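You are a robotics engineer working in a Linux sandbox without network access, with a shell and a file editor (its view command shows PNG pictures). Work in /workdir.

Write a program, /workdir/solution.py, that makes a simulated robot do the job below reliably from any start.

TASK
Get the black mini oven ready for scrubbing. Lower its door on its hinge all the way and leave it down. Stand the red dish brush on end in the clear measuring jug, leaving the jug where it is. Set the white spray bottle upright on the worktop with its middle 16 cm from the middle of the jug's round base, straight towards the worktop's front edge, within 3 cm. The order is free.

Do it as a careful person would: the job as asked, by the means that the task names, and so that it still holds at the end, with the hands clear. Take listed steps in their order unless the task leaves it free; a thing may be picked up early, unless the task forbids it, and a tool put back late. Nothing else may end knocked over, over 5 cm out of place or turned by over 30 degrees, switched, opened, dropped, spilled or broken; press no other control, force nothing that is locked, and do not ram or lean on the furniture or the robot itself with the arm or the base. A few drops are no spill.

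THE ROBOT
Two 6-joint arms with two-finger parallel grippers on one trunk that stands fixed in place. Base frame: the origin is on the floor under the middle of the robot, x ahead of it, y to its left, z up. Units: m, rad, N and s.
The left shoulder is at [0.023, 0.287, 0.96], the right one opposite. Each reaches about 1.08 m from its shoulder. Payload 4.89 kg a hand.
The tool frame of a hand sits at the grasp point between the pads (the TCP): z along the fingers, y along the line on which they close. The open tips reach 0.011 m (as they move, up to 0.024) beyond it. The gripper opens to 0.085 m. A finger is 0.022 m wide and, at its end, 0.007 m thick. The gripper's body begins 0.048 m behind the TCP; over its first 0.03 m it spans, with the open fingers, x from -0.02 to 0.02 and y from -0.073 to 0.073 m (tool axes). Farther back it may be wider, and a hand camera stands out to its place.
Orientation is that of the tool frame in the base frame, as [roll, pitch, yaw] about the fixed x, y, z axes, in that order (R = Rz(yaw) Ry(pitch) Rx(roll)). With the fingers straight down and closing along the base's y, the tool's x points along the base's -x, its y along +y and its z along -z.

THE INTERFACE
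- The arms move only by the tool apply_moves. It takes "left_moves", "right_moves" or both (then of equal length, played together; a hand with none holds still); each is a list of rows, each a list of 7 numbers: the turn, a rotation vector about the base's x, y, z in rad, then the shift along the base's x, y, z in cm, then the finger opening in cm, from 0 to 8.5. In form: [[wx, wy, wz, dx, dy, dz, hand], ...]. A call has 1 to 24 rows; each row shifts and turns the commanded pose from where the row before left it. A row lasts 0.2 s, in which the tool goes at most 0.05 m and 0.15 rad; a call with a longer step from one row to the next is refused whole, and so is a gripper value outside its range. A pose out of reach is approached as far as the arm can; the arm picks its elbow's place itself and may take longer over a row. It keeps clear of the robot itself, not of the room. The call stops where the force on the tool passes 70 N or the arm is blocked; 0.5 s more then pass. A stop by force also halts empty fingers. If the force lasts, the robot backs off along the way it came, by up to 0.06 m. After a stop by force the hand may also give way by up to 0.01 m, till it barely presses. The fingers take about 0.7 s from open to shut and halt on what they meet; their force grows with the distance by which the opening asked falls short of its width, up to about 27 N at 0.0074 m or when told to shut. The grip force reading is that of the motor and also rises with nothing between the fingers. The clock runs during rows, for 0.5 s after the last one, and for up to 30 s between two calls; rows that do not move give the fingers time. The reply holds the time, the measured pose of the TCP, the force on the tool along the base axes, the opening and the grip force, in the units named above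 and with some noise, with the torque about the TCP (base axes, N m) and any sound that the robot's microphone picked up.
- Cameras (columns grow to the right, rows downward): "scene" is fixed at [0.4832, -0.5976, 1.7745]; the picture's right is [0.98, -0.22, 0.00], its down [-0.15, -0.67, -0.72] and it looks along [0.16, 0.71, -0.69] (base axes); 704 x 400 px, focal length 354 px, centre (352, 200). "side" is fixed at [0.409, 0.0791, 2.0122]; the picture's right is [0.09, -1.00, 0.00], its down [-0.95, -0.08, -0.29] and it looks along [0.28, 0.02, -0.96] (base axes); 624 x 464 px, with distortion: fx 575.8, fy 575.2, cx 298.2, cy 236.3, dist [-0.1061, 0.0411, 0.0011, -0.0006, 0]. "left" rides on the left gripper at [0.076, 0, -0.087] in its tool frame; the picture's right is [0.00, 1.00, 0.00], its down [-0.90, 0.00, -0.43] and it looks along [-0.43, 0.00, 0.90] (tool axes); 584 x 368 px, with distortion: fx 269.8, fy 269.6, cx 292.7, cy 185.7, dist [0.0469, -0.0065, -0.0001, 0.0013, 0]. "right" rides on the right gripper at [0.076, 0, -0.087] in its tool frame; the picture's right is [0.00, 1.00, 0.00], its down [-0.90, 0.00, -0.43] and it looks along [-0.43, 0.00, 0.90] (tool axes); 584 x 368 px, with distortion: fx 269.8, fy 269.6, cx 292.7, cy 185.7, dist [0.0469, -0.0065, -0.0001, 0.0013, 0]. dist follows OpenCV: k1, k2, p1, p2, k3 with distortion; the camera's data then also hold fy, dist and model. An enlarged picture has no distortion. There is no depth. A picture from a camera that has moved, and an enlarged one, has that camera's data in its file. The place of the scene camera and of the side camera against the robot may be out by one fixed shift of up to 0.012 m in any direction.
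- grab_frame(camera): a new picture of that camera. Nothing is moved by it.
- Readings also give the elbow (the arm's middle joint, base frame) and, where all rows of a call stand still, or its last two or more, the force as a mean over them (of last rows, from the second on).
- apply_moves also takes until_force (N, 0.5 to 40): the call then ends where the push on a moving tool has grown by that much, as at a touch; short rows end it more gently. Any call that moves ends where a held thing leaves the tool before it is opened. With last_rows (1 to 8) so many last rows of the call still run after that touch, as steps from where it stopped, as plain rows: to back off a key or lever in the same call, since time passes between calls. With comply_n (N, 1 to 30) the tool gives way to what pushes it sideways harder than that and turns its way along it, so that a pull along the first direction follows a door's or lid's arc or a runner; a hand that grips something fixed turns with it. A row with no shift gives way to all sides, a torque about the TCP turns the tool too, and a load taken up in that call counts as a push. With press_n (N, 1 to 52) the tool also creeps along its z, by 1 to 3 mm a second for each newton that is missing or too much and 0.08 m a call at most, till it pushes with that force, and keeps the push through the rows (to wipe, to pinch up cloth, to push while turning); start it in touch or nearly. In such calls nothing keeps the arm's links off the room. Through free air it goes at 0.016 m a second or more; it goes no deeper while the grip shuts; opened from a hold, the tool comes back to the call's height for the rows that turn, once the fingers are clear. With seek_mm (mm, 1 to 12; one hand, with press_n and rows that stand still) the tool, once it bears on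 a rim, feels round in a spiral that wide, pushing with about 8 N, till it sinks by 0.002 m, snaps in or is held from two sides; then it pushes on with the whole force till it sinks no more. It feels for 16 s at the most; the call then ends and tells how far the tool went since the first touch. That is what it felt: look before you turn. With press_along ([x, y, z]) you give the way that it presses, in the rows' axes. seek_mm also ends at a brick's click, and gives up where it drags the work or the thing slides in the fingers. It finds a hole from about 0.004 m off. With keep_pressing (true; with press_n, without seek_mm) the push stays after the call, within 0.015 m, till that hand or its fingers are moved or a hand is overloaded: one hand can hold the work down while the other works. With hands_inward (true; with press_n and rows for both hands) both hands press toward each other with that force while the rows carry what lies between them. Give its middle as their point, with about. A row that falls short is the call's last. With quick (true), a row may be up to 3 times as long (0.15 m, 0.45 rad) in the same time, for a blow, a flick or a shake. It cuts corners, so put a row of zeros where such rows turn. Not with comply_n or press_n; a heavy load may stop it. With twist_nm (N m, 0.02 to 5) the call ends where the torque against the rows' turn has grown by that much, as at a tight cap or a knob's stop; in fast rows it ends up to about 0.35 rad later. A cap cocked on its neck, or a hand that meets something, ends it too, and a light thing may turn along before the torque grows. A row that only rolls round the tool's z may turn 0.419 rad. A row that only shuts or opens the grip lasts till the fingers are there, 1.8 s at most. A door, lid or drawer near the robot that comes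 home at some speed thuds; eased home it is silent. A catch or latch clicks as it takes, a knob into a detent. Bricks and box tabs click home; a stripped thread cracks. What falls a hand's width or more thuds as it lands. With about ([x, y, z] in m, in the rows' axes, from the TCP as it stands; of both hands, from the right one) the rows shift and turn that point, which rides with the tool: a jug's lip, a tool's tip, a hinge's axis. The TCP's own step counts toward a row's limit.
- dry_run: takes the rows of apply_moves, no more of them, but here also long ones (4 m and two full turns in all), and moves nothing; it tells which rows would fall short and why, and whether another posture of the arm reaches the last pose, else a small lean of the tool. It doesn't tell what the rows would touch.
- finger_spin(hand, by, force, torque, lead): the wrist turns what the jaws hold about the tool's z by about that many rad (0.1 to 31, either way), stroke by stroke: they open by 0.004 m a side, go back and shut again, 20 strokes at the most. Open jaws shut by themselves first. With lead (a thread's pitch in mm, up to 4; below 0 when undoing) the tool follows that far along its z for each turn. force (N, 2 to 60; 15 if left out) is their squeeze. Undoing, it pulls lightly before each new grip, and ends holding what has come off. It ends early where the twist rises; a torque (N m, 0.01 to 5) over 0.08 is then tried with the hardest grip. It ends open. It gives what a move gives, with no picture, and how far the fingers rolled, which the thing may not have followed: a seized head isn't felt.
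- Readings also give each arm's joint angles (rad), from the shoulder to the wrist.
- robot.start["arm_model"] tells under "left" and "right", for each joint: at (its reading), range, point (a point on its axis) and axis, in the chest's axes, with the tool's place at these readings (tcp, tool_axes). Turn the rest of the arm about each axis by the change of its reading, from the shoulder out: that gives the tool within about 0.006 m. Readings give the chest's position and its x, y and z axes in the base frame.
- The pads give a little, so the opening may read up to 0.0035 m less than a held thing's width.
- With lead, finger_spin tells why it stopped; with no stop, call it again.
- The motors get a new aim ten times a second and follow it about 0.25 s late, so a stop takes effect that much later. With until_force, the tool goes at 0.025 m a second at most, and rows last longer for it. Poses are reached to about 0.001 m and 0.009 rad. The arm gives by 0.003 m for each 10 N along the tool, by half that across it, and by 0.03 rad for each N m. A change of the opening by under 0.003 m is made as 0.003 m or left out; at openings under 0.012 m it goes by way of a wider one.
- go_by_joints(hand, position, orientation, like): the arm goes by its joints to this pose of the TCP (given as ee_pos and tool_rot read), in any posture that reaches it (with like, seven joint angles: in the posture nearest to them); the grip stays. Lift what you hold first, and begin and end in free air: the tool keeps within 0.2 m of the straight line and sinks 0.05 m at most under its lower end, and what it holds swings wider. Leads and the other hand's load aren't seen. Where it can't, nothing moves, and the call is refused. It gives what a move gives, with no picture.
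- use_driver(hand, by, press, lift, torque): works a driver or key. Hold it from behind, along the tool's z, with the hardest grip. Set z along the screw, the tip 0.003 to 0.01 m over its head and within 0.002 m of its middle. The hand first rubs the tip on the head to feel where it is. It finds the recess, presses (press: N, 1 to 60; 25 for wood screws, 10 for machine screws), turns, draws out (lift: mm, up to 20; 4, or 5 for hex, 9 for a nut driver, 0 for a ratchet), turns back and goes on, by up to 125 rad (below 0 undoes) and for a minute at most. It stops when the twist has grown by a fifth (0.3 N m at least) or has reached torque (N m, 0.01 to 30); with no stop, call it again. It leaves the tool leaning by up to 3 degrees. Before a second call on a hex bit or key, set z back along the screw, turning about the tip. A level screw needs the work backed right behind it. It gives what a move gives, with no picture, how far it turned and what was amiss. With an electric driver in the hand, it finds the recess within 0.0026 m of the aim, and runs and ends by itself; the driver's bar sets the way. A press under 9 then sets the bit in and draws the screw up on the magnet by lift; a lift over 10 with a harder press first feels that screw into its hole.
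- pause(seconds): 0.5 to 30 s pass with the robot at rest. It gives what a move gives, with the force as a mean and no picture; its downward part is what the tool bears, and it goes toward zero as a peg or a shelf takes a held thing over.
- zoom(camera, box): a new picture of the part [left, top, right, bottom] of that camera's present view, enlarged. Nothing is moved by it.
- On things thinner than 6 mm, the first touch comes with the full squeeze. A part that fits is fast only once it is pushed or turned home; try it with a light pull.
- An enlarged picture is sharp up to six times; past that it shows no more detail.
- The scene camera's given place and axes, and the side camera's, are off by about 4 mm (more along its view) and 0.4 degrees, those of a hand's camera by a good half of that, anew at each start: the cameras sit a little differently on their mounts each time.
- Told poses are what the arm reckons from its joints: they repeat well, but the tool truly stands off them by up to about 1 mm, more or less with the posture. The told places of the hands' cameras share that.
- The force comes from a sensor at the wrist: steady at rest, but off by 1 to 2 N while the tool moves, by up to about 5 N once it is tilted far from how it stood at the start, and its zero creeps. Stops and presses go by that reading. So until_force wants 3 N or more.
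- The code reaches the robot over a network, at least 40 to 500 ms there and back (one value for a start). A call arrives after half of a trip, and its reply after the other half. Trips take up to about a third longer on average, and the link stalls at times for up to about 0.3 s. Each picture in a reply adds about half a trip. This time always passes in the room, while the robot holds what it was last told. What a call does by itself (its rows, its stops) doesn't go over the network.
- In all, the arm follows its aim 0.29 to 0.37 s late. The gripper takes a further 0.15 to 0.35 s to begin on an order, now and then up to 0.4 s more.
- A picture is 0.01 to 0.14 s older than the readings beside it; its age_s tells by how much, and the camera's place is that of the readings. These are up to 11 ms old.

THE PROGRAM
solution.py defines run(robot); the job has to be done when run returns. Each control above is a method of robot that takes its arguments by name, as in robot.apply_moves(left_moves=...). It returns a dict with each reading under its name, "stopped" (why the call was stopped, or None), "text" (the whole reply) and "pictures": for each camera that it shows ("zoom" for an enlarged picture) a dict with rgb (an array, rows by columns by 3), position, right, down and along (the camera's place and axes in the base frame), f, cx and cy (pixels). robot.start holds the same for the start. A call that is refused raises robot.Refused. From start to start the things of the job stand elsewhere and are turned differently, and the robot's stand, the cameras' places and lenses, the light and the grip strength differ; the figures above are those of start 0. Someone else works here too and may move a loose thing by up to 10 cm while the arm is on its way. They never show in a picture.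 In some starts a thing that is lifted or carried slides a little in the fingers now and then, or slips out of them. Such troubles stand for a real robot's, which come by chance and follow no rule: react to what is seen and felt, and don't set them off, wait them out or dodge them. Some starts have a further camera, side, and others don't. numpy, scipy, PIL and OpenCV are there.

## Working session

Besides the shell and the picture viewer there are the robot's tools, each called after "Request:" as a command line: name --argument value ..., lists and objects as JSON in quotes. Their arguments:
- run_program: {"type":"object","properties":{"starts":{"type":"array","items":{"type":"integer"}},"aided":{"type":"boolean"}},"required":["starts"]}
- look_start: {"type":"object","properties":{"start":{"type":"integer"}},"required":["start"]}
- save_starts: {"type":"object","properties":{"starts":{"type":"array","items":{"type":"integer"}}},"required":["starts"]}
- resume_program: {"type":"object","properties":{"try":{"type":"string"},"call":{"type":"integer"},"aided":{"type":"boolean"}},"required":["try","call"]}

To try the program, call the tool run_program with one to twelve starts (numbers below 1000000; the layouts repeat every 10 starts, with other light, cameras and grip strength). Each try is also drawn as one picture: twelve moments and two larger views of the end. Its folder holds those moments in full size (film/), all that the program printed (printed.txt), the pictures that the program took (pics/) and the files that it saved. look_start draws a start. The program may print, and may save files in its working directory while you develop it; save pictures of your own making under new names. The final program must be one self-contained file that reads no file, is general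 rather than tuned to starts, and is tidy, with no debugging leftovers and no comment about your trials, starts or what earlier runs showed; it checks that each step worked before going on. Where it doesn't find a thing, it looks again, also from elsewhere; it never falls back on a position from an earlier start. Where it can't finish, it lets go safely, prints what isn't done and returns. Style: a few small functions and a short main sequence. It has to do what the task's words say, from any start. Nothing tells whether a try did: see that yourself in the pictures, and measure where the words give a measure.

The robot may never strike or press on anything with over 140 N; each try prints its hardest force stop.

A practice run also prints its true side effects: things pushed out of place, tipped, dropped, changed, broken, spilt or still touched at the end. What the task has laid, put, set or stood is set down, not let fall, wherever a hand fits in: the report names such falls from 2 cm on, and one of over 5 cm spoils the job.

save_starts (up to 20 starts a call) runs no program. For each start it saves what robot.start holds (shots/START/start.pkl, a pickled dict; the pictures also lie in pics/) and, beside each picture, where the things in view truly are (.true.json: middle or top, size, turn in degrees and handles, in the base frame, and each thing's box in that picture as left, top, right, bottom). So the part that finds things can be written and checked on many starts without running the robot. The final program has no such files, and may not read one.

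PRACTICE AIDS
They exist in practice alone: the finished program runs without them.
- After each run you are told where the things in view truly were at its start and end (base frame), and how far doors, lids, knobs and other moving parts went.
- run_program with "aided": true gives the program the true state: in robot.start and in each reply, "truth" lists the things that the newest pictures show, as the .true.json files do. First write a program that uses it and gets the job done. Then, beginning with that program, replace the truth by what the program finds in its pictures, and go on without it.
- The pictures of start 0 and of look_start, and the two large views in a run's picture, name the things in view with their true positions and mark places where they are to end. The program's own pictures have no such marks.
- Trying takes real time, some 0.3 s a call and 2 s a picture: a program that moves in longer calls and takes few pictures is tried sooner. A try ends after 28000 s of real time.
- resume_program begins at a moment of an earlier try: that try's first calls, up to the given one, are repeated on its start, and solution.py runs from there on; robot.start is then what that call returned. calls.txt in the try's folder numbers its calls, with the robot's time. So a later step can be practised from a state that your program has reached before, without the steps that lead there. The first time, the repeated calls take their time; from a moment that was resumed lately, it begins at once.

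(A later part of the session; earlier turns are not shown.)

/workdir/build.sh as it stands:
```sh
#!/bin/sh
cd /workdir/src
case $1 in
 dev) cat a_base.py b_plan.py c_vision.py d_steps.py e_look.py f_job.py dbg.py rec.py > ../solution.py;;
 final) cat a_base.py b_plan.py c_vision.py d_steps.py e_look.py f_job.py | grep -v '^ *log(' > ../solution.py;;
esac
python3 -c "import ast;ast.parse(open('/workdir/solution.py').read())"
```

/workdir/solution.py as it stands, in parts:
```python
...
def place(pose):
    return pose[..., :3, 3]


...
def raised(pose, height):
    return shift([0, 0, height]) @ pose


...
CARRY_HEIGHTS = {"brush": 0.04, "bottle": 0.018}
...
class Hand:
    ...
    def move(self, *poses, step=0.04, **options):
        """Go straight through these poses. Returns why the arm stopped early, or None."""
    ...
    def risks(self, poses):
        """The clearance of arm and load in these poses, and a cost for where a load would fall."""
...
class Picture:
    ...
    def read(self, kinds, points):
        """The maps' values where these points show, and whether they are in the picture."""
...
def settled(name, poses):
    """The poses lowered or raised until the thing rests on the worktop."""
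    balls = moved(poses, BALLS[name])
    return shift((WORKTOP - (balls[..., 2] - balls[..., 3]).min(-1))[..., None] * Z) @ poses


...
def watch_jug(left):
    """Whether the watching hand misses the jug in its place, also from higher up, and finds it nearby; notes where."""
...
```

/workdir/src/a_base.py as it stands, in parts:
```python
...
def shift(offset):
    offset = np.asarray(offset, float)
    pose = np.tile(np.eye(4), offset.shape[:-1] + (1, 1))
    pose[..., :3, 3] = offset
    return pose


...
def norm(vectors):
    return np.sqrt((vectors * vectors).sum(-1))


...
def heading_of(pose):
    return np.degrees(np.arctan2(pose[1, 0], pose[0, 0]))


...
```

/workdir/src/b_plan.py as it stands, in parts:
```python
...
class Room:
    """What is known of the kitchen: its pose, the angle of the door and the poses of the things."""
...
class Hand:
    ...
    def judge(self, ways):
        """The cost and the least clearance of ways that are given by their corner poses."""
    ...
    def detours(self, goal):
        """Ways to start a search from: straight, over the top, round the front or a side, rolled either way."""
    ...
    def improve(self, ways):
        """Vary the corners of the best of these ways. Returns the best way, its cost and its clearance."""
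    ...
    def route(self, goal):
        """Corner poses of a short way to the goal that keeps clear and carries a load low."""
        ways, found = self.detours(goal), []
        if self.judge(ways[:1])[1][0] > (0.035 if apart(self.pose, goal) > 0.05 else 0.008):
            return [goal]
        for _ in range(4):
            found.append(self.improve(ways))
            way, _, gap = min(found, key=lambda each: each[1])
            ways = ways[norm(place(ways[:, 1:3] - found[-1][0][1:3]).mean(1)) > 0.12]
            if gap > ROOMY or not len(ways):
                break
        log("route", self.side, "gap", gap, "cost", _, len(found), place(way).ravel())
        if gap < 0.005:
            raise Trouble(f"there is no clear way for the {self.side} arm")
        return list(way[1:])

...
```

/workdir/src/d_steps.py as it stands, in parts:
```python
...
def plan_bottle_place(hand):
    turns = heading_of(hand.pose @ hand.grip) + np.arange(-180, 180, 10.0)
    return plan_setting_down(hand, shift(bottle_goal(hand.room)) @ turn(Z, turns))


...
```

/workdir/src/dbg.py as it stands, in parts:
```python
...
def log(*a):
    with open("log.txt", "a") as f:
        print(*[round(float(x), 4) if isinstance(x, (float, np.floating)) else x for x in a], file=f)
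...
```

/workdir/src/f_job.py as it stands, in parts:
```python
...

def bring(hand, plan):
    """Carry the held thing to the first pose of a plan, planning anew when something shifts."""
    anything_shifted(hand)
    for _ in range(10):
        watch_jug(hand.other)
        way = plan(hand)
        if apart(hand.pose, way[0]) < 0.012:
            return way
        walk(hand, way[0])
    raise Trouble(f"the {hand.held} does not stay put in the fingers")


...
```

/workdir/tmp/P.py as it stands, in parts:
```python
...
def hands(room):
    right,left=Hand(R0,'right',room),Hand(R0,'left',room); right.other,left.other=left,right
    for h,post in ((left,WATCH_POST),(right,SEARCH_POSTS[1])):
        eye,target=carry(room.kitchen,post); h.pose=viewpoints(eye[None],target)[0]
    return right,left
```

View /workdir/tmp/carry100.png

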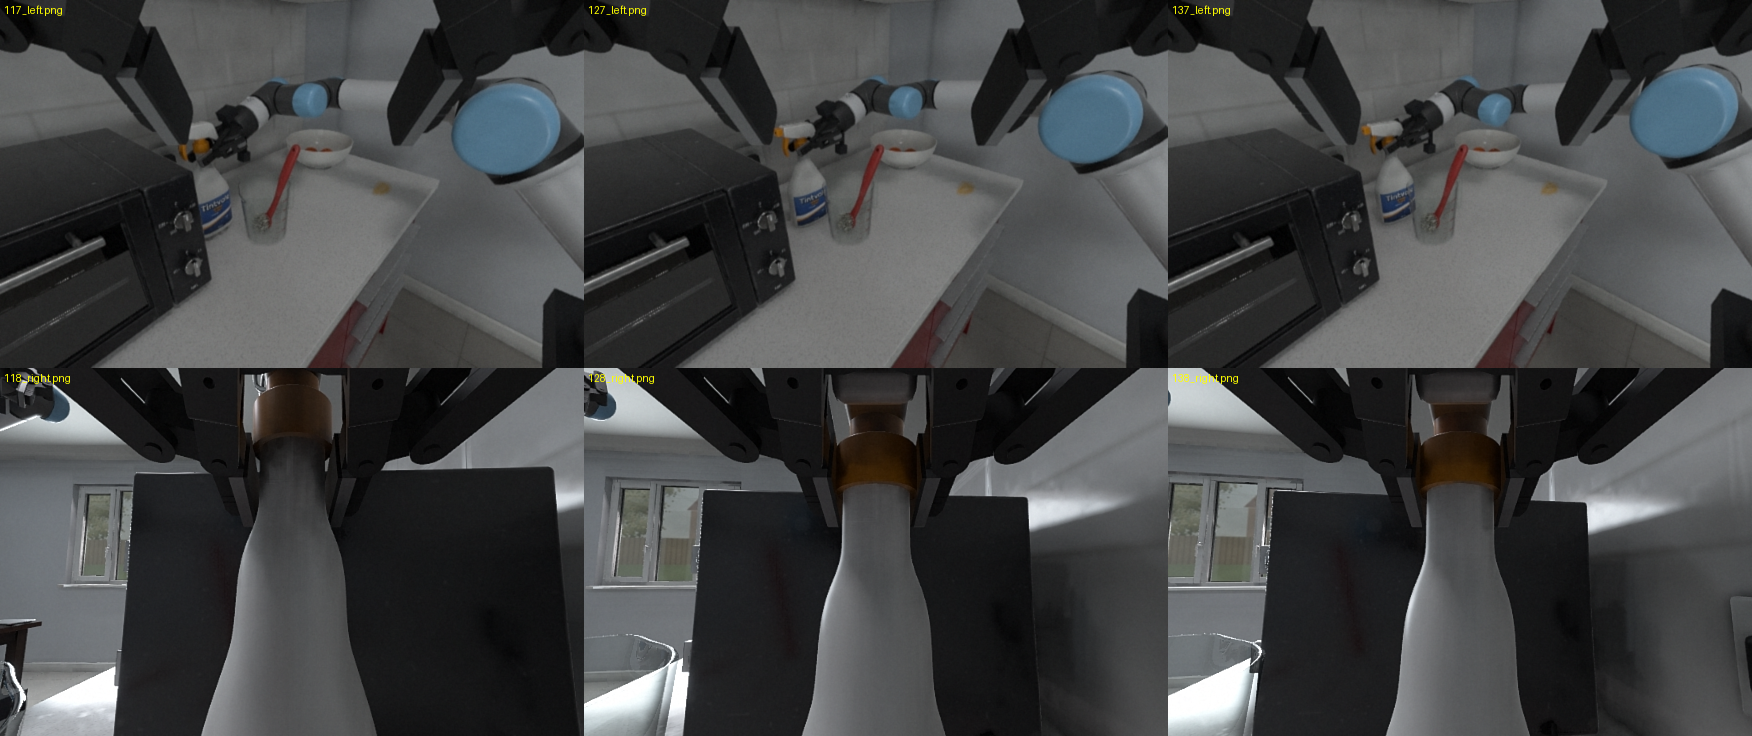

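```bash
cd /workdir && cp solution.py old/solution_10of10.py && python3 - <<'EOF'
def sub(path, old, new):
    s = open(path).read()
    assert s.count(old) == 1, (path, old, s.count(old))
    open(path, "w").write(s.replace(old, new))

sub("src/f_job.py", '''def bring(hand, plan):
''', '''def hoist(hand):
    """Lift the held thing clear of the worktop again, if it has sunk and there is room."""
    load = hand.pose @ hand.grip
    lack = CARRY_HEIGHTS[hand.held] - place(load - settled(hand.held, load))[2]
    higher = raised(hand.pose, lack)
    log("hoist", lack, hand.risks(higher)[0])
    if lack > 0.008 and hand.risks(higher)[0] > 0.005:
        hand.move(higher, step=0.006)


def bring(hand, plan):
''')
sub("src/f_job.py", '''    for _ in range(10):
        watch_jug(hand.other)
''', '''    for _ in range(10):
        hoist(hand)
        watch_jug(hand.other)
''')
EOF
./build.sh dev; cat tmp/show.sh; cat src/dbg.py
```

```text
#!/bin/sh
grep -v "^move\|  still\|^post\|^route\|held .* False" /workdir/runs/$1/log.txt | sed -e "s/)\] -\?[0-9.]* \[[^]]*\]$//" -e "s/'dish brus'/B/;s/'jug'/J/;s/'spray bot'/S/;s/, None//" | awk '/truth/{k=$0; sub(/truth [0-9]+/,"",k); if(k==last) next; last=k} {print}' | cut -c1-170


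import time
np.set_printoptions(precision=3, suppress=True, linewidth=200)
def log(*a):
    with open("log.txt", "a") as f:
        print(*[round(float(x), 4) if isinstance(x, (float, np.floating)) else x for x in a], file=f)
def sounds(reply):
    return [l for l in reply["text"].split("\n") if l.startswith("heard")] or ""
```

Request:
run_program --starts '[100,94]'

```text
start 100: the program ran to its end; ended at 337 s after 194 calls; force stops 0; side effects: none; picture: runs/033_start100/film.png
truly, at the start (base frame, m): mini oven door middle [0.727, 0.309, 1.053], turned to -0.0 degrees (shut 0.0, open 88.0); dish brush middle [0.591, -0.17, 0.93], turned 103.0 degrees; jug top [0.757, -0.135, 0.914], turned -90.0 degrees; spray bottle middle [0.859, -0.048, 1.045], turned -90.0 degrees
truly, at the end (base frame, m): mini oven door middle [0.607, 0.309, 0.948], turned to 82.7 degrees (shut 0.0, open 88.0); dish brush middle [0.738, -0.167, 1.026], turned 31.0 degrees; jug top [0.757, -0.135, 0.914], turned -90.0 degrees; spray bottle middle [0.601, -0.132, 1.045], turned -147.0 degrees; right red kitchen unit worktop top [0.808, 0.272, 0.91], turned -90.0 degrees; spray bottle trigger middle [0.631, -0.112, 1.135], turned to -0.0 degrees (shut 0.0, open 20.0); mini oven temperature dial middle [0.713, 0.088, 1.102], turned to 0.0 degrees (shut 0.0, open 270.0); mini oven timer dial middle [0.713, 0.088, 1.004], turned to 0.0 degrees (shut 0.0, open 270.0); measuring jug middle [0.757, -0.15, 0.982], turned -90.0 degrees
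truly, parts that move: mini oven door turns from 0 (shut) to 88 (open) degrees: -0 at the start, -0 to 82.7 on the way, 82.7 at the end; mini oven temperature dial turns from 0 (shut) to 270 (open) degrees: 0 at the start, 0 to 0 on the way, 0 at the end; spray bottle trigger turns from 0 (shut) to 20 (open) degrees: -0 at the start, -0 to -0 on the way, -0 at the end; mini oven timer dial turns from 0 (shut) to 270 (open) degrees: 0 at the start, 0 to 0 on the way, 0 at the end; top right red kitchen unit drawer slides from 0 (shut) to 475 (open) mm: 0 at the start, 0 to 0 on the way, 0 at the end; second right red kitchen unit drawer slides from 0 (shut) to 475 (open) mm: 0 at the start, 0 to 0 on the way, 0 at the end; right red kitchen unit cupboard door turns from 0 (shut) to 94 (open) degrees: 0 at the start, 0 to 0 on the way, 0 at the end
place_bottle: there is no clear way for the right arm

start 94: the program ran to its end; ended at 280 s after 203 calls; force stops 0; side effects: none; picture: runs/033_start94/film.png
truly, at the start (base frame, m): mini oven door middle [0.727, 0.359, 1.053], turned to -0.0 degrees (shut 0.0, open 88.0); dish brush middle [0.625, 0.151, 0.93], turned 147.0 degrees; jug top [0.889, -0.156, 0.914], turned -90.0 degrees; spray bottle middle [0.919, 0.036, 1.045], turned -90.0 degrees; mini oven temperature dial middle [0.713, 0.139, 1.102], turned to 0.0 degrees (shut 0.0, open 270.0)
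truly, at the end (base frame, m): mini oven door middle [0.607, 0.359, 0.948], turned to 82.7 degrees (shut 0.0, open 88.0); dish brush middle [0.884, -0.191, 1.024], turned 55.0 degrees; jug top [0.889, -0.156, 0.914], turned -90.0 degrees; spray bottle middle [0.729, -0.154, 1.045], turned -90.0 degrees; right red kitchen unit worktop top [0.808, 0.323, 0.91], turned -90.0 degrees; spray bottle trigger middle [0.729, -0.117, 1.135], turned to -0.0 degrees (shut 0.0, open 20.0); mini oven temperature dial middle [0.713, 0.139, 1.102], turned to 0.0 degrees (shut 0.0, open 270.0); mini oven timer dial middle [0.713, 0.139, 1.004], turned to 0.0 degrees (shut 0.0, open 270.0)
truly, parts that move: mini oven door turns from 0 (shut) to 88 (open) degrees: -0 at the start, -0 to 82.7 on the way, 82.7 at the end; mini oven temperature dial turns from 0 (shut) to 270 (open) degrees: 0 at the start, 0 to 0 on the way, 0 at the end; mini oven timer dial turns from 0 (shut) to 270 (open) degrees: 0 at the start, 0 to 0 on the way, 0 at the end; spray bottle trigger turns from 0 (shut) to 20 (open) degrees: -0 at the start, -0 to -0 on the way, -0 at the end; right red kitchen unit cupboard door turns from 0 (shut) to 94 (open) degrees: 0 at the start, 0 to 0 on the way, 0 at the end; top right red kitchen unit drawer slides from 0 (shut) to 475 (open) mm: 0 at the start, 0 to 0 on the way, 0 at the end
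```

```bash
cd /workdir && for s in 033_start100 033_start94; do echo "=== $s"; awk '/bottle grip/{n++} /DUE \[.place_bottle/{p=1} /DUE \[.lower_door/{p=0} p' runs/$s/log.txt | grep -v "^  still\|^post\|^truth\|jug still\|  search\|^move left" | sed -e 's/stopped in row/STOP/; s/(right hand): the force on the tool changed by as much as was asked.*//' | cut -c1-175; done
```

```text
=== 033_start100
DUE ['place_bottle', 'lower_door']
bottle grip 10.0 20.0 0.0 0.0383 0.0079
move right [ 0.602 -0.28   1.265] gap 0.0464 F [-0.8, -0.7, -0.9] None 
move right [ 0.689 -0.234  1.224] gap 0.0464 F [-1.2, -1.3, -0.8] None 
move right [ 0.778 -0.187  1.18 ] gap 0.0464 F [-1.3, -1.2, -1.4] None 
move right [ 0.866 -0.14   1.138] gap 0.0464 F [-1.4, -2.1, -0.8] None 
  near bottle 0.639 0.0136 [ 0.855 -0.042  0.91 ] 87.561 change 0.0091
move right [ 0.861 -0.086  1.121] gap 0.0464 F [-1.2, -2.2, -0.3] None 
  near bottle 0.7845 0.0142 [ 0.858 -0.044  0.91 ] 87.2408 change 0.0032
move right [ 0.859 -0.051  1.108] gap 0.0464 F [-1.7, -2.1, -1.0] None 
move right [ 0.86  -0.051  1.109] gap 0.0324 F [0.3, -2.1, 2.5] None 
move right [ 0.859 -0.051  1.126] gap 0.0324 F [-1.0, -2.0, -8.6] None 
  held bottle False share 0.717 0.7687 at [ 0.858 -0.034  0.926] 3.8007
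hoist 0.0012 0.0237
set down [ 0.599 -0.133  0.91 ] 67.335 0.0363
route right gap 0.0035 cost 4.1404 4 [ 0.859 -0.051  1.126  0.778 -0.007  1.124  0.581 -0.071  1.154  0.598 -0.14   1.127]
TROUBLE there is no clear way for the right arm
  held bottle False share 0.7233 0.766 at [ 0.856 -0.034  0.926] 3.5418
hoist 0.0012 0.0237
set down [ 0.577 -0.03   0.91 ] 59.7706 0.0849
route right gap 0.0207 cost 1.4327 2 [ 0.859 -0.051  1.126  0.952 -0.33   1.134  0.656 -0.335  1.125  0.576 -0.037  1.127]
move right [ 0.89  -0.144  1.129] gap 0.0324 F [-1.0, -1.0, -8.9] None 
  held bottle False share 0.6385 0.7137 at [ 0.888 -0.139  0.927] 0.7536
move right [ 0.921 -0.237  1.131] gap 0.0324 F [-1.3, -1.4, -9.0] None 
  held bottle False share 0.6833 0.7372 at [ 0.918 -0.233  0.929] 0.8236
move right [ 0.952 -0.33   1.135] gap 0.0324 F [-0.3, -0.8, -9.8] None 
  held bottle False share 0.6948 0.7615 at [ 0.948 -0.327  0.932] 1.2311
move right [ 0.804 -0.332  1.13 ] gap 0.0324 F [-0.7, -1.4, -9.7] None 
  held bottle True share 0.6201 0.7466 at [ 0.802 -0.332  0.926] 0.7482
move right [ 0.804 -0.332  1.129] gap 0.0324 F [-0.9, -1.3, -10.5] None 
hoist 0.002 0.0417
set down [ 0.626 -0.38   0.91 ] 29.7706 0.0972
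move right [ 0.715 -0.356  1.13 ] gap 0.0324 F [-0.2, -1.1, -10.7] None 
  held bottle False share 0.8418 0.853 at [ 0.714 -0.352  0.927] 1.1544
move right [ 0.626 -0.381  1.132] gap 0.0324 F [-0.1, -0.7, -11.2] None 
  held bottle False share 0.8299 0.8324 at [ 0.623 -0.377  0.928] 1.0612
hoist -0.0006 0.05
set down [ 0.626 -0.38   0.91 ] 29.7706 0.0972
move right [ 0.625 -0.381  1.108] gap 0.0324 F [1.1, -0.6, -7.5] STOP 9 
floor [-0.    -0.    -0.005]
move right [ 0.625 -0.381  1.108] gap 0.046 F [0.5, -0.3, -3.2] None 
move right [ 0.625 -0.381  1.108] gap 0.046 F [0.5, -0.5, -3.4] None 
move right [ 0.625 -0.381  1.108] gap 0.0601 F [0.2, -0.7, -3.2] None 
move right [ 0.568 -0.42   1.108] gap 0.0601 F [-0.1, -0.8, -3.7] None 
route right gap 0.0367 cost 0.6167 1 [ 0.568 -0.42   1.108  0.531 -0.379  1.103  0.5   -0.143  1.252  0.521 -0.082  1.303]
move right [ 0.53  -0.379  1.102] gap 0.0601 F [1.4, -1.1, -3.2] None 
move right [ 0.499 -0.144  1.252] gap 0.0601 F [0.4, -0.2, -1.5] None 
move right [ 0.521 -0.081  1.302] gap 0.0601 F [0.2, -0.2, -0.9] None 
move right [ 0.521 -0.081  1.302] gap 0.0846 F [0.3, 0.0, -1.2] None 
move right [ 0.514 -0.326  1.308] gap 0.0846 F [-0.9, -0.2, -0.9] None 
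DUE ['place_bottle', 'lower_door']
bottle grip 350.0 20.0 0.0 0.122 0.0079
move right [ 0.526 -0.371  1.223] gap 0.046 F [0.6, -0.9, -1.6] None 
move right [ 0.539 -0.414  1.139] gap 0.046 F [0.8, -0.9, -2.9] None 
  near bottle 0.6506 0.0162 [ 0.628 -0.382  0.91 ] 33.5113 change 0.0049
move right [ 0.588 -0.399  1.121] gap 0.046 F [-0.3, -0.4, -3.7] None 
  near bottle 0.7403 0.0164 [ 0.628 -0.38   0.91 ] 32.001 change 0.0028
move right [ 0.621 -0.383  1.107] gap 0.046 F [0.7, -0.2, -3.9] None 
move right [ 0.621 -0.383  1.107] gap 0.03 F [0.4, -0.5, -4.2] None 
move right [ 0.622 -0.383  1.126] gap 0.03 F [1.0, -0.2, -11.9] None 
  held bottle False share 0.8226 0.8511 at [ 0.626 -0.374  0.924] 1.4297
hoist -0.0009 0.05
set down [ 0.597 -0.133  0.91 ] 31.9434 0.0463
move right [ 0.605 -0.26   1.125] gap 0.03 F [0.5, -0.8, -11.5] None 
  held bottle False share 0.8178 0.8512 at [ 0.608 -0.25   0.924] 2.2562
move right [ 0.591 -0.135  1.125] gap 0.03 F [0.5, -1.0, -10.7] None 
  held bottle False share 0.8205 0.8394 at [ 0.595 -0.125  0.924] 1.7553
hoist -0.0001 0.0466
set down [ 0.597 -0.133  0.91 ] 32.058 0.0463
move right [ 0.592 -0.135  1.107] gap 0.03 F [0.7, -1.1, -8.4] STOP 7 
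floor [ 0.001  0.    -0.   ]
move right [ 0.592 -0.135  1.107] gap 0.0464 F [0.4, -0.3, -3.8] None 
move right [ 0.591 -0.135  1.107] gap 0.0464 F [0.5, 0.0, -3.6] None 
move right [ 0.592 -0.135  1.107] gap 0.0605 F [0.4, -0.5, -3.7] None 
move right [ 0.526 -0.163  1.107] gap 0.0605 F [0.2, 0.3, -3.0] None 
route right gap 0.0377 cost 0.4026 1 [ 0.526 -0.163  1.107  0.481 -0.145  1.175  0.505 -0.1    1.269  0.521 -0.082  1.303]
move right [ 0.481 -0.145  1.174] gap 0.0605 F [0.7, 0.0, -3.2] None 
move right [ 0.505 -0.099  1.27 ] gap 0.0605 F [0.0, -0.4, -1.2] None 
move right [ 0.52  -0.082  1.302] gap 0.0605 F [0.6, -0.4, -1.3] None 
move right [ 0.52  -0.082  1.303] gap 0.085 F [0.5, -0.4, -1.3] None 
move right [ 0.513 -0.326  1.307] gap 0.085 F [0.2, -0.1, -1.1] None 
=== 033_start94
DUE ['place_bottle', 'lower_door']
bottle grip 325.0 20.0 180.0 0.0349 0.0077
route right gap 0.0378 cost 0.8822 1 [ 0.518 -0.278  1.308  0.521 -0.269  1.309  0.811 -0.087  1.164  0.868 -0.042  1.138]
move right [ 0.521 -0.268  1.309] gap 0.0464 F [0.1, -0.4, 0.0] None 
move right [ 0.579 -0.233  1.28 ] gap 0.0464 F [-0.7, -0.2, 1.8] None 
move right [ 0.637 -0.196  1.252] gap 0.0464 F [-0.2, -0.7, 2.2] None 
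move right [ 0.694 -0.159  1.222] gap 0.0464 F [-0.4, -0.7, 2.0] None 
move right [ 0.753 -0.123  1.193] gap 0.0464 F [-0.9, -0.4, 2.7] None 
move right [ 0.811 -0.088  1.165] gap 0.0464 F [-1.0, -0.2, 2.0] None 
move right [ 0.868 -0.041  1.137] gap 0.0464 F [-1.5, -0.7, 2.2] None 
  near bottle 0.6456 0.0127 [0.92  0.033 0.91 ] 91.091 change 0.0009
move right [ 0.895 -0.003  1.121] gap 0.0464 F [-1.5, -0.7, 2.0] None 
  near bottle 0.6507 0.0115 [0.919 0.034 0.91 ] 91.0718 change 0.0005
move right [0.916 0.028 1.108] gap 0.0464 F [-1.4, -0.5, 1.9] None 
move right [0.915 0.028 1.107] gap 0.03 F [-1.3, -1.0, 2.1] None 
move right [0.916 0.028 1.125] gap 0.03 F [-1.1, -0.1, -6.8] None 
  held bottle False share 0.6148 0.6352 at [0.919 0.036 0.926] 0.2041
hoist 0.0004 0.0051
set down [ 0.729 -0.155  0.91 ] 91.1066 0.071
route right gap 0.012 cost 0.527 1 [ 0.916  0.028  1.125  0.832 -0.012  1.126  0.713 -0.072  1.124  0.725 -0.161  1.125]
move right [ 0.832 -0.011  1.127] gap 0.03 F [-0.6, 0.0, -5.8] None 
  held bottle False share 0.6516 0.7014 at [ 0.83  -0.003  0.927] 1.6793
move right [ 0.713 -0.072  1.125] gap 0.03 F [-0.6, 0.0, -6.3] None 
  held bottle False share 0.7156 0.7397 at [ 0.712 -0.06   0.926] 1.5036
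move right [ 0.725 -0.162  1.125] gap 0.03 F [-1.2, 0.2, -6.5] None 
  held bottle False share 0.6832 0.7299 at [ 0.724 -0.151  0.926] 1.5104
hoist -0.0 0.05
set down [ 0.729 -0.155  0.91 ] 90.8389 0.071
move right [ 0.725 -0.161  1.107] gap 0.03 F [-1.0, -0.7, -1.7] STOP 7 
floor [-0. -0. -0.]
move right [ 0.725 -0.161  1.107] gap 0.0456 F [-1.6, -0.1, 2.1] None 
move right [ 0.725 -0.161  1.107] gap 0.0456 F [-1.4, -0.1, 2.0] None 
move right [ 0.725 -0.161  1.107] gap 0.0607 F [-1.3, -0.2, 2.2] None 
move right [ 0.686 -0.219  1.107] gap 0.0607 F [-1.3, 0.7, 2.0] None 
route right gap 0.0412 cost 0.7072 1 [ 0.686 -0.219  1.107  0.618 -0.194  1.132  0.516 -0.039  1.306  0.524 -0.033  1.303]
move right [ 0.618 -0.195  1.131] gap 0.0607 F [-0.8, -0.3, 1.8] None 
move right [ 0.516 -0.04   1.306] gap 0.0607 F [0.2, 0.1, 0.2] None 
move right [ 0.523 -0.032  1.302] gap 0.0607 F [0.2, 0.2, -1.4] None 
move right [ 0.523 -0.032  1.302] gap 0.0852 F [0.2, 0.4, -1.1] None 
move right [ 0.518 -0.278  1.308] gap 0.0852 F [0.8, 0.4, 0.0] None 
```

```bash
cd /workdir && for s in 033_start100 033_start94; do echo "=== $s"; grep -A1 "hoist\|held .* True" runs/$s/log.txt | grep -v "^--\|jug still\|^truth" | head -30 | cut -c1-140; done; cat tmp/k6.py; cat src/stub.py | head -70; ls runs/033_start100
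```

```text
=== 033_start100
hoist 0.0 0.0431
hoist -0.1329 -0.0587
hoist 0.0012 0.0237
hoist 0.0012 0.0237
  held bottle True share 0.6201 0.7466 at [ 0.802 -0.332  0.926] 0.7482
move right [ 0.804 -0.332  1.129] gap 0.0324 F [-0.9, -1.3, -10.5] None 
hoist 0.002 0.0417
hoist -0.0006 0.05
hoist -0.0009 0.05
hoist -0.0001 0.0466
=== 033_start94
hoist 0.0003 -0.0026
hoist -0.0001 0.0419
hoist 0.0009 0.043
hoist -0.1334 -0.0589
hoist 0.0004 0.0051
hoist -0.0 0.05
exec(open('/workdir/tmp/k3.py').read().split("if __name__")[0])
def grab(right,name,tool):
    right.held=name; right.grip=np.linalg.inv(tool)@right.room.things[name]; right.pose=lifts(right.room,name)[-1]@tool; right.room.things.pop(name); right.opening=0; right.gap=0.03 if name=='bottle' else 0.02
def rt(right,goal):
    LOG.clear(); right.route(goal); return LOG[-1].split()[3] if LOG else '-'
def whole(room,rng):
    out=[]
    try:
        right,left=hands(room)
        if plan_bottle_grip(right) is None: out.append('NOGRIP0')
        if FORCE and plan_bottle_grip(right) is not None or would_hem_in(right):
            tool=plan_bottle_grip(right); right.opening=OPENINGS["bottle"]; out.append('HEM '+rt(right,backed(tool,APPROACH))); grab(right,'bottle',tool)
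            way=plan_free_place(right); out.append(rt(right,way[0])); room.things['bottle']=way[1]@right.grip
            out.append(str(np.round(room.local(place(room.things['bottle']))[:2],2))+str(round(heading_of(room.things['bottle']))))
            right,left=hands(room)
            if would_hem_in(right): out.append('HEM AGAIN')
        elif ONLY: return None
        tool,fit=plan_brush_grip(right)
        if tool is None: return ' '.join(out)+' NOBRUSH'
        right.opening=OPENINGS["brush"]; out.append(f'B fit={fit} '+rt(right,backed(tool,APPROACH))); grab(right,'brush',tool)
        if not fit:
            way=plan_free_place(right); out.append(rt(right,way[0])); room.things['brush']=way[1]@right.grip; out.append(str(np.round(room.local(place(room.things['brush']))[:2],2))+str(round(heading_of(room.things['brush'])))); right,left=hands(room)
            tool,fit=plan_brush_grip(right); right.opening=OPENINGS["brush"]; out.append(f'B2 fit={fit} '+rt(right,backed(tool,APPROACH))); grab(right,'brush',tool)
        way=plan_insertion(right); out.append(rt(right,way[0]))
        stood(room,-bottle_side(room)*rng.uniform(98,150)); right,left=hands(room)
        tool=plan_bottle_grip(right)
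        if tool is None: return ' '.join(out)+' NOGRIP'
        right.opening=OPENINGS["bottle"]; out.append('S '+rt(right,backed(tool,APPROACH))); grab(right,'bottle',tool)
        way=plan_bottle_place(right); out.append(rt(right,way[0]))
    except Trouble as e: out.append('FAIL '+str(e))
    return ' '.join(out)
mode,a,b=sys.argv[1],int(sys.argv[2]),int(sys.argv[3]); ONLY=mode=='hem'; FORCE=len(sys.argv)>4
for k in range(a,b):
    rng=np.random.default_rng(k)
    if mode=='real':
        room=layout(k%10); room.kitchen=room.kitchen@shift([*rng.normal(size=2)*0.002,0])@turn(Z,rng.normal()*0.4)
        for n in ('jug','bottle','brush'): room.things[n]=shift([*rng.normal(size=2)*0.002,0])@room.things[n]@turn(Z,rng.normal()*2)
    else: room=random_layout(k)
    head=[np.round(place(room.kitchen)[:2],2)]+[np.round(room.local(place(room.things[n]))[:2],2) for n in ('jug','bottle','brush')]
    t=time.time(); r=whole(room,rng)
    if r: print(k,*head,r,f'{time.time()-t:.0f}s',flush=True)


TRUTH = {}
def grab(hand, tag):
    import pickle
    r = hand.robot.grab_frame(camera=hand.side); now = {t["name"]: t for t in r.get("truth", [])}
    TRUTH.update(now)
    if "pictures" in r and hasattr(hand.robot, "__class__") and hand.robot.__class__.__name__ != "Fake":
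        c = dict(r["pictures"][hand.side]); c["png"] = cv2.imencode(".png", c.pop("rgb"))[1]
        grab.n = getattr(grab, "n", 0) + 1
        state = {h.side: dict(pose=h.pose, gap=h.gap, held=h.held, grip=h.grip) for h in (hand, hand.other)}
        pickle.dump(dict(cam=c, side=hand.side, tag=tag, truth=dict(TRUTH), fresh=list(now), hands=state, things=dict(hand.room.things), door=hand.room.door), open(f"d{grab.n:03d}_{hand.side}_{tag}.pkl", "wb"))

def adopt(hand):
    room, T = hand.room, TRUTH
    b = T["jug"]; room.things["jug"] = shift([*b["top"][:2], WORKTOP]) @ turn(Z, b["yaw"])
    b = T["dish brush"]
    if hand.held != "brush":
        if b["centre"][2] < 0.96: room.things["brush"] = shift(b["centre"]) @ turn(Z, b["yaw"])
        else:
            v = unit((np.array(b["centre"]) - place(room.things["jug"])) * [1, 1, 0]); old = room.things["brush"]
            want = -(v * 0.5 + Z * 0.866); p = spin(np.cross(old[:3, 0], want)) @ old; p[:3, 3] = b["centre"]; room.things["brush"] = p
    b = T["spray bottle"]
    if hand.held != "bottle":
        if b["tilt"] > 5: raise RuntimeError("bottle down")
        room.things["bottle"] = shift([*b["centre"][:2], WORKTOP]) @ turn(Z, b["yaw"] + 180) @ shift([-0.003, 0, 0])
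    elif hand.robot.__class__.__name__ != "Fake":
        best = None
        for s in (1, -1):
            p = turn(hand.pose[:3, 1], s * float(b["tilt"])) @ turn(Z, b["yaw"] + 180); p[:3, 3] = b["centre"]; p = p @ shift([-0.003, 0, -0.135])
            e = norm(carry(p, [[0, 0, 0.21]])[0] - carry(hand.pose, [[0, 0, 0.007]])[0])
            if best is None or e < best[0]: best = e, p
        hand.grip = np.linalg.inv(hand.pose) @ best[1]
    room.door = T["mini oven door"]["now"]
    log("  truth", [(n[:9], T[n].get("centre", T[n].get("top")), T[n].get("yaw"), T[n].get("tilt")) for n in ("dish brush", "jug", "spray bottle")], room.door)
    return {"jug", "brush", "bottle"}

def observe(hand):
    tag = "held" + hand.held if hand.held else "near"
    grab(hand.other, tag); grab(hand, tag)
    return adopt(hand)

def observe_door(hand):
    grab(hand, "bar")

def find_kitchen(left, right):
    TRUTH.update({t["name"]: t for t in left.robot.start["truth"]})
    left.reach(shift([0.36, 0.36, 1.30]) @ pointing(0, 62)); right.reach(shift([0.36, -0.12, 1.30]) @ pointing(0, 62))
    grab(left, "first"); grab(right, "first")
    left.room.kitchen = shift([*TRUTH["mini oven door"]["pivot"][:2], 0])
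    adopt(right)
    look_from(right, *SEARCH_POSTS[0])
    look_from(left, *OVEN_POST); grab(left, "oven")

def survey(right):
    left = right.other
    look_from(right, *SEARCH_POSTS[0]); grab(right, "survey0")
    if right.room.door > 50: grab(left, "side")
    look_from(left, *WATCH_POST); grab(left, "watch")
    look_from(right, *SEARCH_POSTS[1]); grab(right, "survey1")
    return adopt(right)
calls.txt
d001_left_findkitchen.pkl
d002_right_findkitchen.pkl
d003_left_findkitchen.pkl
d004_right_survey.pkl
d005_left_survey.pkl
d006_right_survey.pkl
d007_left_anythingshifted.pkl
d008_right_anythingshifted.pkl
d009_left_anythingshifted.pkl
d010_right_anythingshifted.pkl
d011_left_anythingshifted.pkl
d012_right_anythingshifted.pkl
d013_left_anythingshifted.pkl
d014_right_anythingshifted.pkl
d015_left_watchjug.pkl
d016_left_closein.pkl
d017_right_closein.pkl
d018_left_closein.pkl
d019_right_closein.pkl
d020_left_anythingshifted.pkl
d021_right_anythingshifted.pkl
d022_left_watchjug.pkl
d023_left_anythingshifted.pkl
d024_right_anythingshifted.pkl
d025_left_anythingshifted.pkl
d026_right_anythingshifted.pkl
d027_left_anythingshifted.pkl
d028_right_anythingshifted.pkl
d029_left_anythingshifted.pkl
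d030_right_anythingshifted.pkl
d031_left_anythingshifted.pkl
d032_right_anythingshifted.pkl
d033_left_anythingshifted.pkl
d034_right_anythingshifted.pkl
d035_left_watchjug.pkl
d036_right_survey.pkl
d037_left_survey.pkl
d038_right_survey.pkl
d039_left_anythingshifted.pkl
d040_right_anythingshifted.pkl
d041_left_anythingshifted.pkl
d042_right_anythingshifted.pkl
d043_left_anythingshifted.pkl
d044_right_anythingshifted.pkl
d045_left_anythingshifted.pkl
d046_right_anythingshifted.pkl
d047_left_watchjug.pkl
d048_left_closein.pkl
d049_right_closein.pkl
d050_left_closein.pkl
d051_right_closein.pkl
d052_left_anythingshifted.pkl
d053_right_anythingshifted.pkl
d054_left_watchjug.pkl
d055_left_anythingshifted.pkl
d056_right_anythingshifted.pkl
d057_left_watchjug.pkl
d058_left_anythingshifted.pkl
d059_right_anythingshifted.pkl
d060_left_anythingshifted.pkl
d061_right_anythingshifted.pkl
d062_left_anythingshifted.pkl
d063_right_anythingshifted.pkl
d064_left_anythingshifted.pkl
d065_right_anythingshifted.pkl
d066_left_watchjug.pkl
d067_left_anythingshifted.pkl
d068_right_anythingshifted.pkl
d069_left_anythingshifted.pkl
d070_right_anythingshifted.pkl
d071_left_watchjug.pkl
d072_right_survey.pkl
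d073_left_survey.pkl
d074_right_survey.pkl
d075_left_anythingshifted.pkl
d076_right_anythingshifted.pkl
d077_left_anythingshifted.pkl
d078_right_anythingshifted.pkl
d079_left_watchjug.pkl
d080_left_closein.pkl
d081_right_closein.pkl
d082_left_closein.pkl
d083_right_closein.pkl
d084_left_anythingshifted.pkl
d085_right_anythingshifted.pkl
d086_left_watchjug.pkl
d087_left_anythingshifted.pkl
d088_right_anythingshifted.pkl
d089_left_anythingshifted.pkl
d090_right_anythingshifted.pkl
d091_left_watchjug.pkl
d092_right_survey.pkl
d093_left_survey.pkl
d094_right_survey.pkl
d095_left_lookatdoor.pkl
d096_left_lookatdoor.pkl
d097_right_survey.pkl
d098_left_survey.pkl
d099_right_survey.pkl
film
film.png
log.txt
pics
printed.txt
solution.py
```

```bash
cd /workdir && cat src/rec.py; sed -n 1,60p tmp/k3.py; grep -m2 "search oven" runs/033_start100/log.txt; nproc
```

```text
TRUTH = {}
_snap = snap
def snap(hand):
    import pickle, inspect
    robot = hand.robot; real = robot.grab_frame; box = []
    class Tap:
        def grab_frame(self, **k):
            box.append(real(**k)); return box[0]
    hand.robot = Tap()
    try: picture = _snap(hand)
    finally: hand.robot = robot
    r = box[0]; now = {t["name"]: t for t in r.get("truth", [])}; TRUTH.update(now)
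    names = [f.function for f in inspect.stack(0)[1:4]]
    tag = next((n for n in names if n not in ("look_from", "<listcomp>")), "x").replace("_", "")
    c = dict(r["pictures"][hand.side]); c["png"] = cv2.imencode(".png", c.pop("rgb"))[1]
    snap.n = getattr(snap, "n", 0) + 1
    state = {h.side: dict(pose=h.pose, gap=h.gap, held=h.held, grip=h.grip) for h in (hand, hand.other)}
    pickle.dump(dict(cam=c, side=hand.side, tag=tag, truth=dict(TRUTH), fresh=list(now), hands=state, things=dict(hand.room.things), door=hand.room.door, kitchen=hand.room.kitchen), open(f"d{snap.n:03d}_{hand.side}_{tag}.pkl", "wb"))
    T = TRUTH
    if T and hand.side == "right": log("  truth", snap.n, [(n[:9], T[n].get("centre", T[n].get("top")), T[n].get("yaw"), T[n].get("tilt")) for n in ("dish brush", "jug", "spray bottle") if n in T], T.get("mini oven door", {}).get("now"), T.get("mini oven door", {}).get("pivot"))
    return picture
exec(open('/workdir/tmp/P.py').read())
def stood(room,az):
    # brush leaning towards az in the jug, as observed
    j=place(room.things['jug']); ref=pickle.load(open('/workdir/tmp/k1.pkl','rb'))[0]
    b=shift(-place(ref['jug']))@ref['brush']; a0=np.degrees(np.arctan2(b[1,3],b[0,3]))
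    room.things['brush']=shift(j)@turn(Z,az-a0)@b
def chainrun(room,rng):
    right,left=hands(room); out=[]
    stood(room,rng.uniform(-150,-95))
    t=time.time()
    try:
        tool=plan_bottle_grip(right)
        if tool is None: return 'NOGRIP'
        right.opening=OPENINGS["bottle"]; LOG.clear(); right.route(backed(tool,APPROACH)); out.append(LOG[-1].split()[3] if LOG else '-')
        right.held='bottle'; right.grip=np.linalg.inv(tool)@room.things.pop('bottle'); right.pose=raised(tool,0.018); right.opening=0; right.gap=0.03
        way=plan_bottle_place(right); LOG.clear(); r=right.route(way[0]); out.append(' '.join(LOG[-1].split()[3:6:2]) if LOG else '-'); out.append(str(np.round(place(np.array(r))[:2]-place(room.things['jug']),2).ravel()))
    except Trouble as e: out.append('FAIL '+str(e)+LOG[-1])
    return ' | '.join(out)+f' {time.time()-t:.1f}s'
if __name__=='__main__':
    mode,a,b=sys.argv[1],int(sys.argv[2]),int(sys.argv[3])
    for k in range(a,b):
        rng=np.random.default_rng(k)
        if mode=='real':
            room=layout(k%10); room.kitchen=room.kitchen@shift([*rng.normal(size=2)*0.002,0])@turn(Z,rng.normal()*0.4)
            for n in ('jug','bottle'): room.things[n]=shift([*rng.normal(size=2)*0.002,0])@room.things[n]@turn(Z,rng.normal()*2)
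        else: room=random_layout(k)
        print(k,np.round(room.local(place(room.things['jug']))[:2],2),np.round(room.local(place(room.things['bottle']))[:2],2),chainrun(room,rng),flush=True)
  search oven [0.722 0.269 0.   ] -0.3589 0.715
  search oven [0.719 0.269 0.   ] -0.2294 0.7773
2
```

```bash
cd /workdir && cat tmp/P.py | head -50; cat > tmp/n1.py <<'EOF'
exec(open('/workdir/tmp/P.py').read())
d=pickle.load(open('/workdir/runs/033_start100/d054_left_watchjug.pkl','rb'))
def setup(k):
    rng=np.random.default_rng(k)
    room=Room(); room.kitchen=d['kitchen']; room.things=dict(d['things'])
    right,left=hands(room)
    for h in (right,left):
        s=d['hands'][h.side]; h.pose,h.gap,h.held,h.grip=s['pose'],s['gap'],s['held'],s['grip']
    right.opening=0
    if k:
        right.pose=shift([*rng.normal(size=2)*0.003,0])@right.pose
        for n in room.things: room.things[n]=shift([*rng.normal(size=2)*0.002,0])@room.things[n]
    return room,right,left
if __name__=='__main__':
    room,right,left=setup(0)
    way=plan_bottle_place(right); goal=way[0]
    print({n:place(p) for n,p in room.things.items()}, heading_of(room.things['brush']))
    ways=right.detours(goal); print(len(ways))
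    for i in range(8):
        t=time.time(); w,c,g=right.improve(ways); print(i,len(ways),round(c,2),round(g,4),place(w[1:3]).ravel().round(2),round(time.time()-t,1))
        ways=ways[norm(place(ways[:,1:3]-w[1:3]).mean(1))>0.12]
        if not len(ways): break
EOF
python3 tmp/n1.py
```

```text
import sys; sys.path.insert(0,'/workdir/tmp')
import numpy as np, pickle, glob, time
exec(''.join(open('/workdir/src/'+f).read() for f in ('a_base.py','b_plan.py','c_vision.py','d_steps.py','e_look.py','f_job.py')))
np.set_printoptions(precision=3, suppress=True, linewidth=200)
LOG=[]
def log(*a): LOG.append(' '.join(str(round(float(x),3) if isinstance(x,(float,np.floating)) else np.round(x,3) if isinstance(x,np.ndarray) else x) for x in a))
class R0:
    start=pickle.load(open('/workdir/shots/0/start.pkl','rb'))
def layout(n):
    f=sorted(glob.glob(f'/workdir/runs/01[34]_start3{n}/d006*.pkl'))[0]; T=pickle.load(open(f,'rb'))['truth']
    room=Room(); room.kitchen=shift([*T['mini oven door']['pivot'][:2],0])
    b=T['dish brush']; room.things['brush']=shift(b['centre'])@turn(Z,b['yaw'])
    b=T['spray bottle']; room.things['bottle']=shift([*b['centre'][:2],WORKTOP])@turn(Z,b['yaw']+180)@shift([-0.0035,0,0])
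    b=T['jug']; room.things['jug']=shift([*b['top'][:2],WORKTOP])@turn(Z,b['yaw'])
    return room
def random_layout(seed):
    rng=np.random.default_rng(seed)
    K=np.array([rng.uniform(.62,.83),rng.uniform(.21,.38),0]); room=Room(); room.kitchen=shift(K)
    while True:
        j=K+[rng.uniform(.05,.2),rng.uniform(-.56,-.42),.91]; b=K+[rng.uniform(.1,.22),rng.uniform(-.4,-.28),.91]; c=K+[rng.uniform(-.16,.05),rng.uniform(-.52,-.12),.93]; yaw=rng.uniform(-180,180)
        room.things={'jug':shift(j)@turn(Z,-90+rng.uniform(-10,10))}
        bp=shift(b)@turn(Z,90)
        if room.gap(moved(bp,BOTTLE),('worktop',))<0.012: continue
        room.things['bottle']=bp
        cp=shift(c)@turn(Z,yaw)
        if room.gap(moved(cp,BRUSH),('worktop',))<0.008 or room.local(moved(cp,BRUSH)[:,:3])[:,0].min()<FRONT_EDGE: continue
        room.things['brush']=cp; return room
def hands(room):
    right,left=Hand(R0,'right',room),Hand(R0,'left',room); right.other,left.other=left,right
    for h,post in ((left,WATCH_POST),(right,SEARCH_POSTS[1])):
        eye,target=carry(room.kitchen,post); h.pose=viewpoints(eye[None],target)[0]
    return right,left
{'jug': array([ 0.759, -0.134,  0.91 ]), 'brush': array([ 0.736, -0.168,  1.023])} 34.16371754529285
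197
0 197 4.2 0.0024 [ 0.81 -0.01  1.14  0.65 -0.01  1.15] 3.6
1 103 4.14 0.0035 [ 0.78 -0.01  1.12  0.58 -0.07  1.15] 3.1
2 92 4.14 0.0035 [ 0.78 -0.01  1.12  0.58 -0.07  1.15] 2.9
3 92 4.14 0.0035 [ 0.78 -0.01  1.12  0.58 -0.07  1.15] 3.0
4 92 4.14 0.0035 [ 0.78 -0.01  1.12  0.58 -0.07  1.15] 3.0
5 92 4.14 0.0035 [ 0.78 -0.01  1.12  0.58 -0.07  1.15] 2.9
6 92 4.14 0.0035 [ 0.78 -0.01  1.12  0.58 -0.07  1.15] 3.1
7 92 4.14 0.0035 [ 0.78 -0.01  1.12  0.58 -0.07  1.15] 2.9
```

```bash
cd /workdir && cat > tmp/n2.py <<'EOF'
exec(open('/workdir/tmp/n1.py').read().split("if __name__")[0])
out=[]
for k in range(12):
    room,right,left=setup(k)
    goal=plan_bottle_place(right)[0]; LOG.clear()
    try: right.route(goal); r=''
    except Trouble: r='FAIL '
    w=LOG[-1].split(); out.append(f'{r}{w[3]}/{w[6]}')
print(sys.argv[1],out)
EOF
(python3 tmp/n2.py old > tmp/n2_old.txt &) ; sleep 3
python3 - <<'EOF'
def sub(path, old, new):
    s = open(path).read()
    assert s.count(old) == 1, (path, old, s.count(old))
    open(path, "w").write(s.replace(old, new))
sub("/workdir/src/b_plan.py", '''        for _ in range(4):
            found.append(self.improve(ways))
            way, _, gap = min(found, key=lambda each: each[1])
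            ways = ways[norm(place(ways[:, 1:3] - found[-1][0][1:3]).mean(1)) > 0.12]
''', '''        ways = ways[self.judge(ways)[0].argsort()]
        for _ in range(5):
            found.append(self.improve(ways[:8]))
            way, _, gap = min(found, key=lambda each: each[1])
            for tried in (ways[0], found[-1][0]):
                ways = ways[norm(place(ways[:, 1:3] - tried[1:3]).mean(1)) > 0.1]
''')
EOF
python3 tmp/n2.py new; sleep 20; cat tmp/n2_old.txt
```

```text
new ['0.02/3', '0.013/2', '0.013/1', '0.025/3', '0.016/3', '0.018/3', '0.027/3', '0.022/3', '0.017/2', '0.023/3', '0.018/3', '0.021/3']
```

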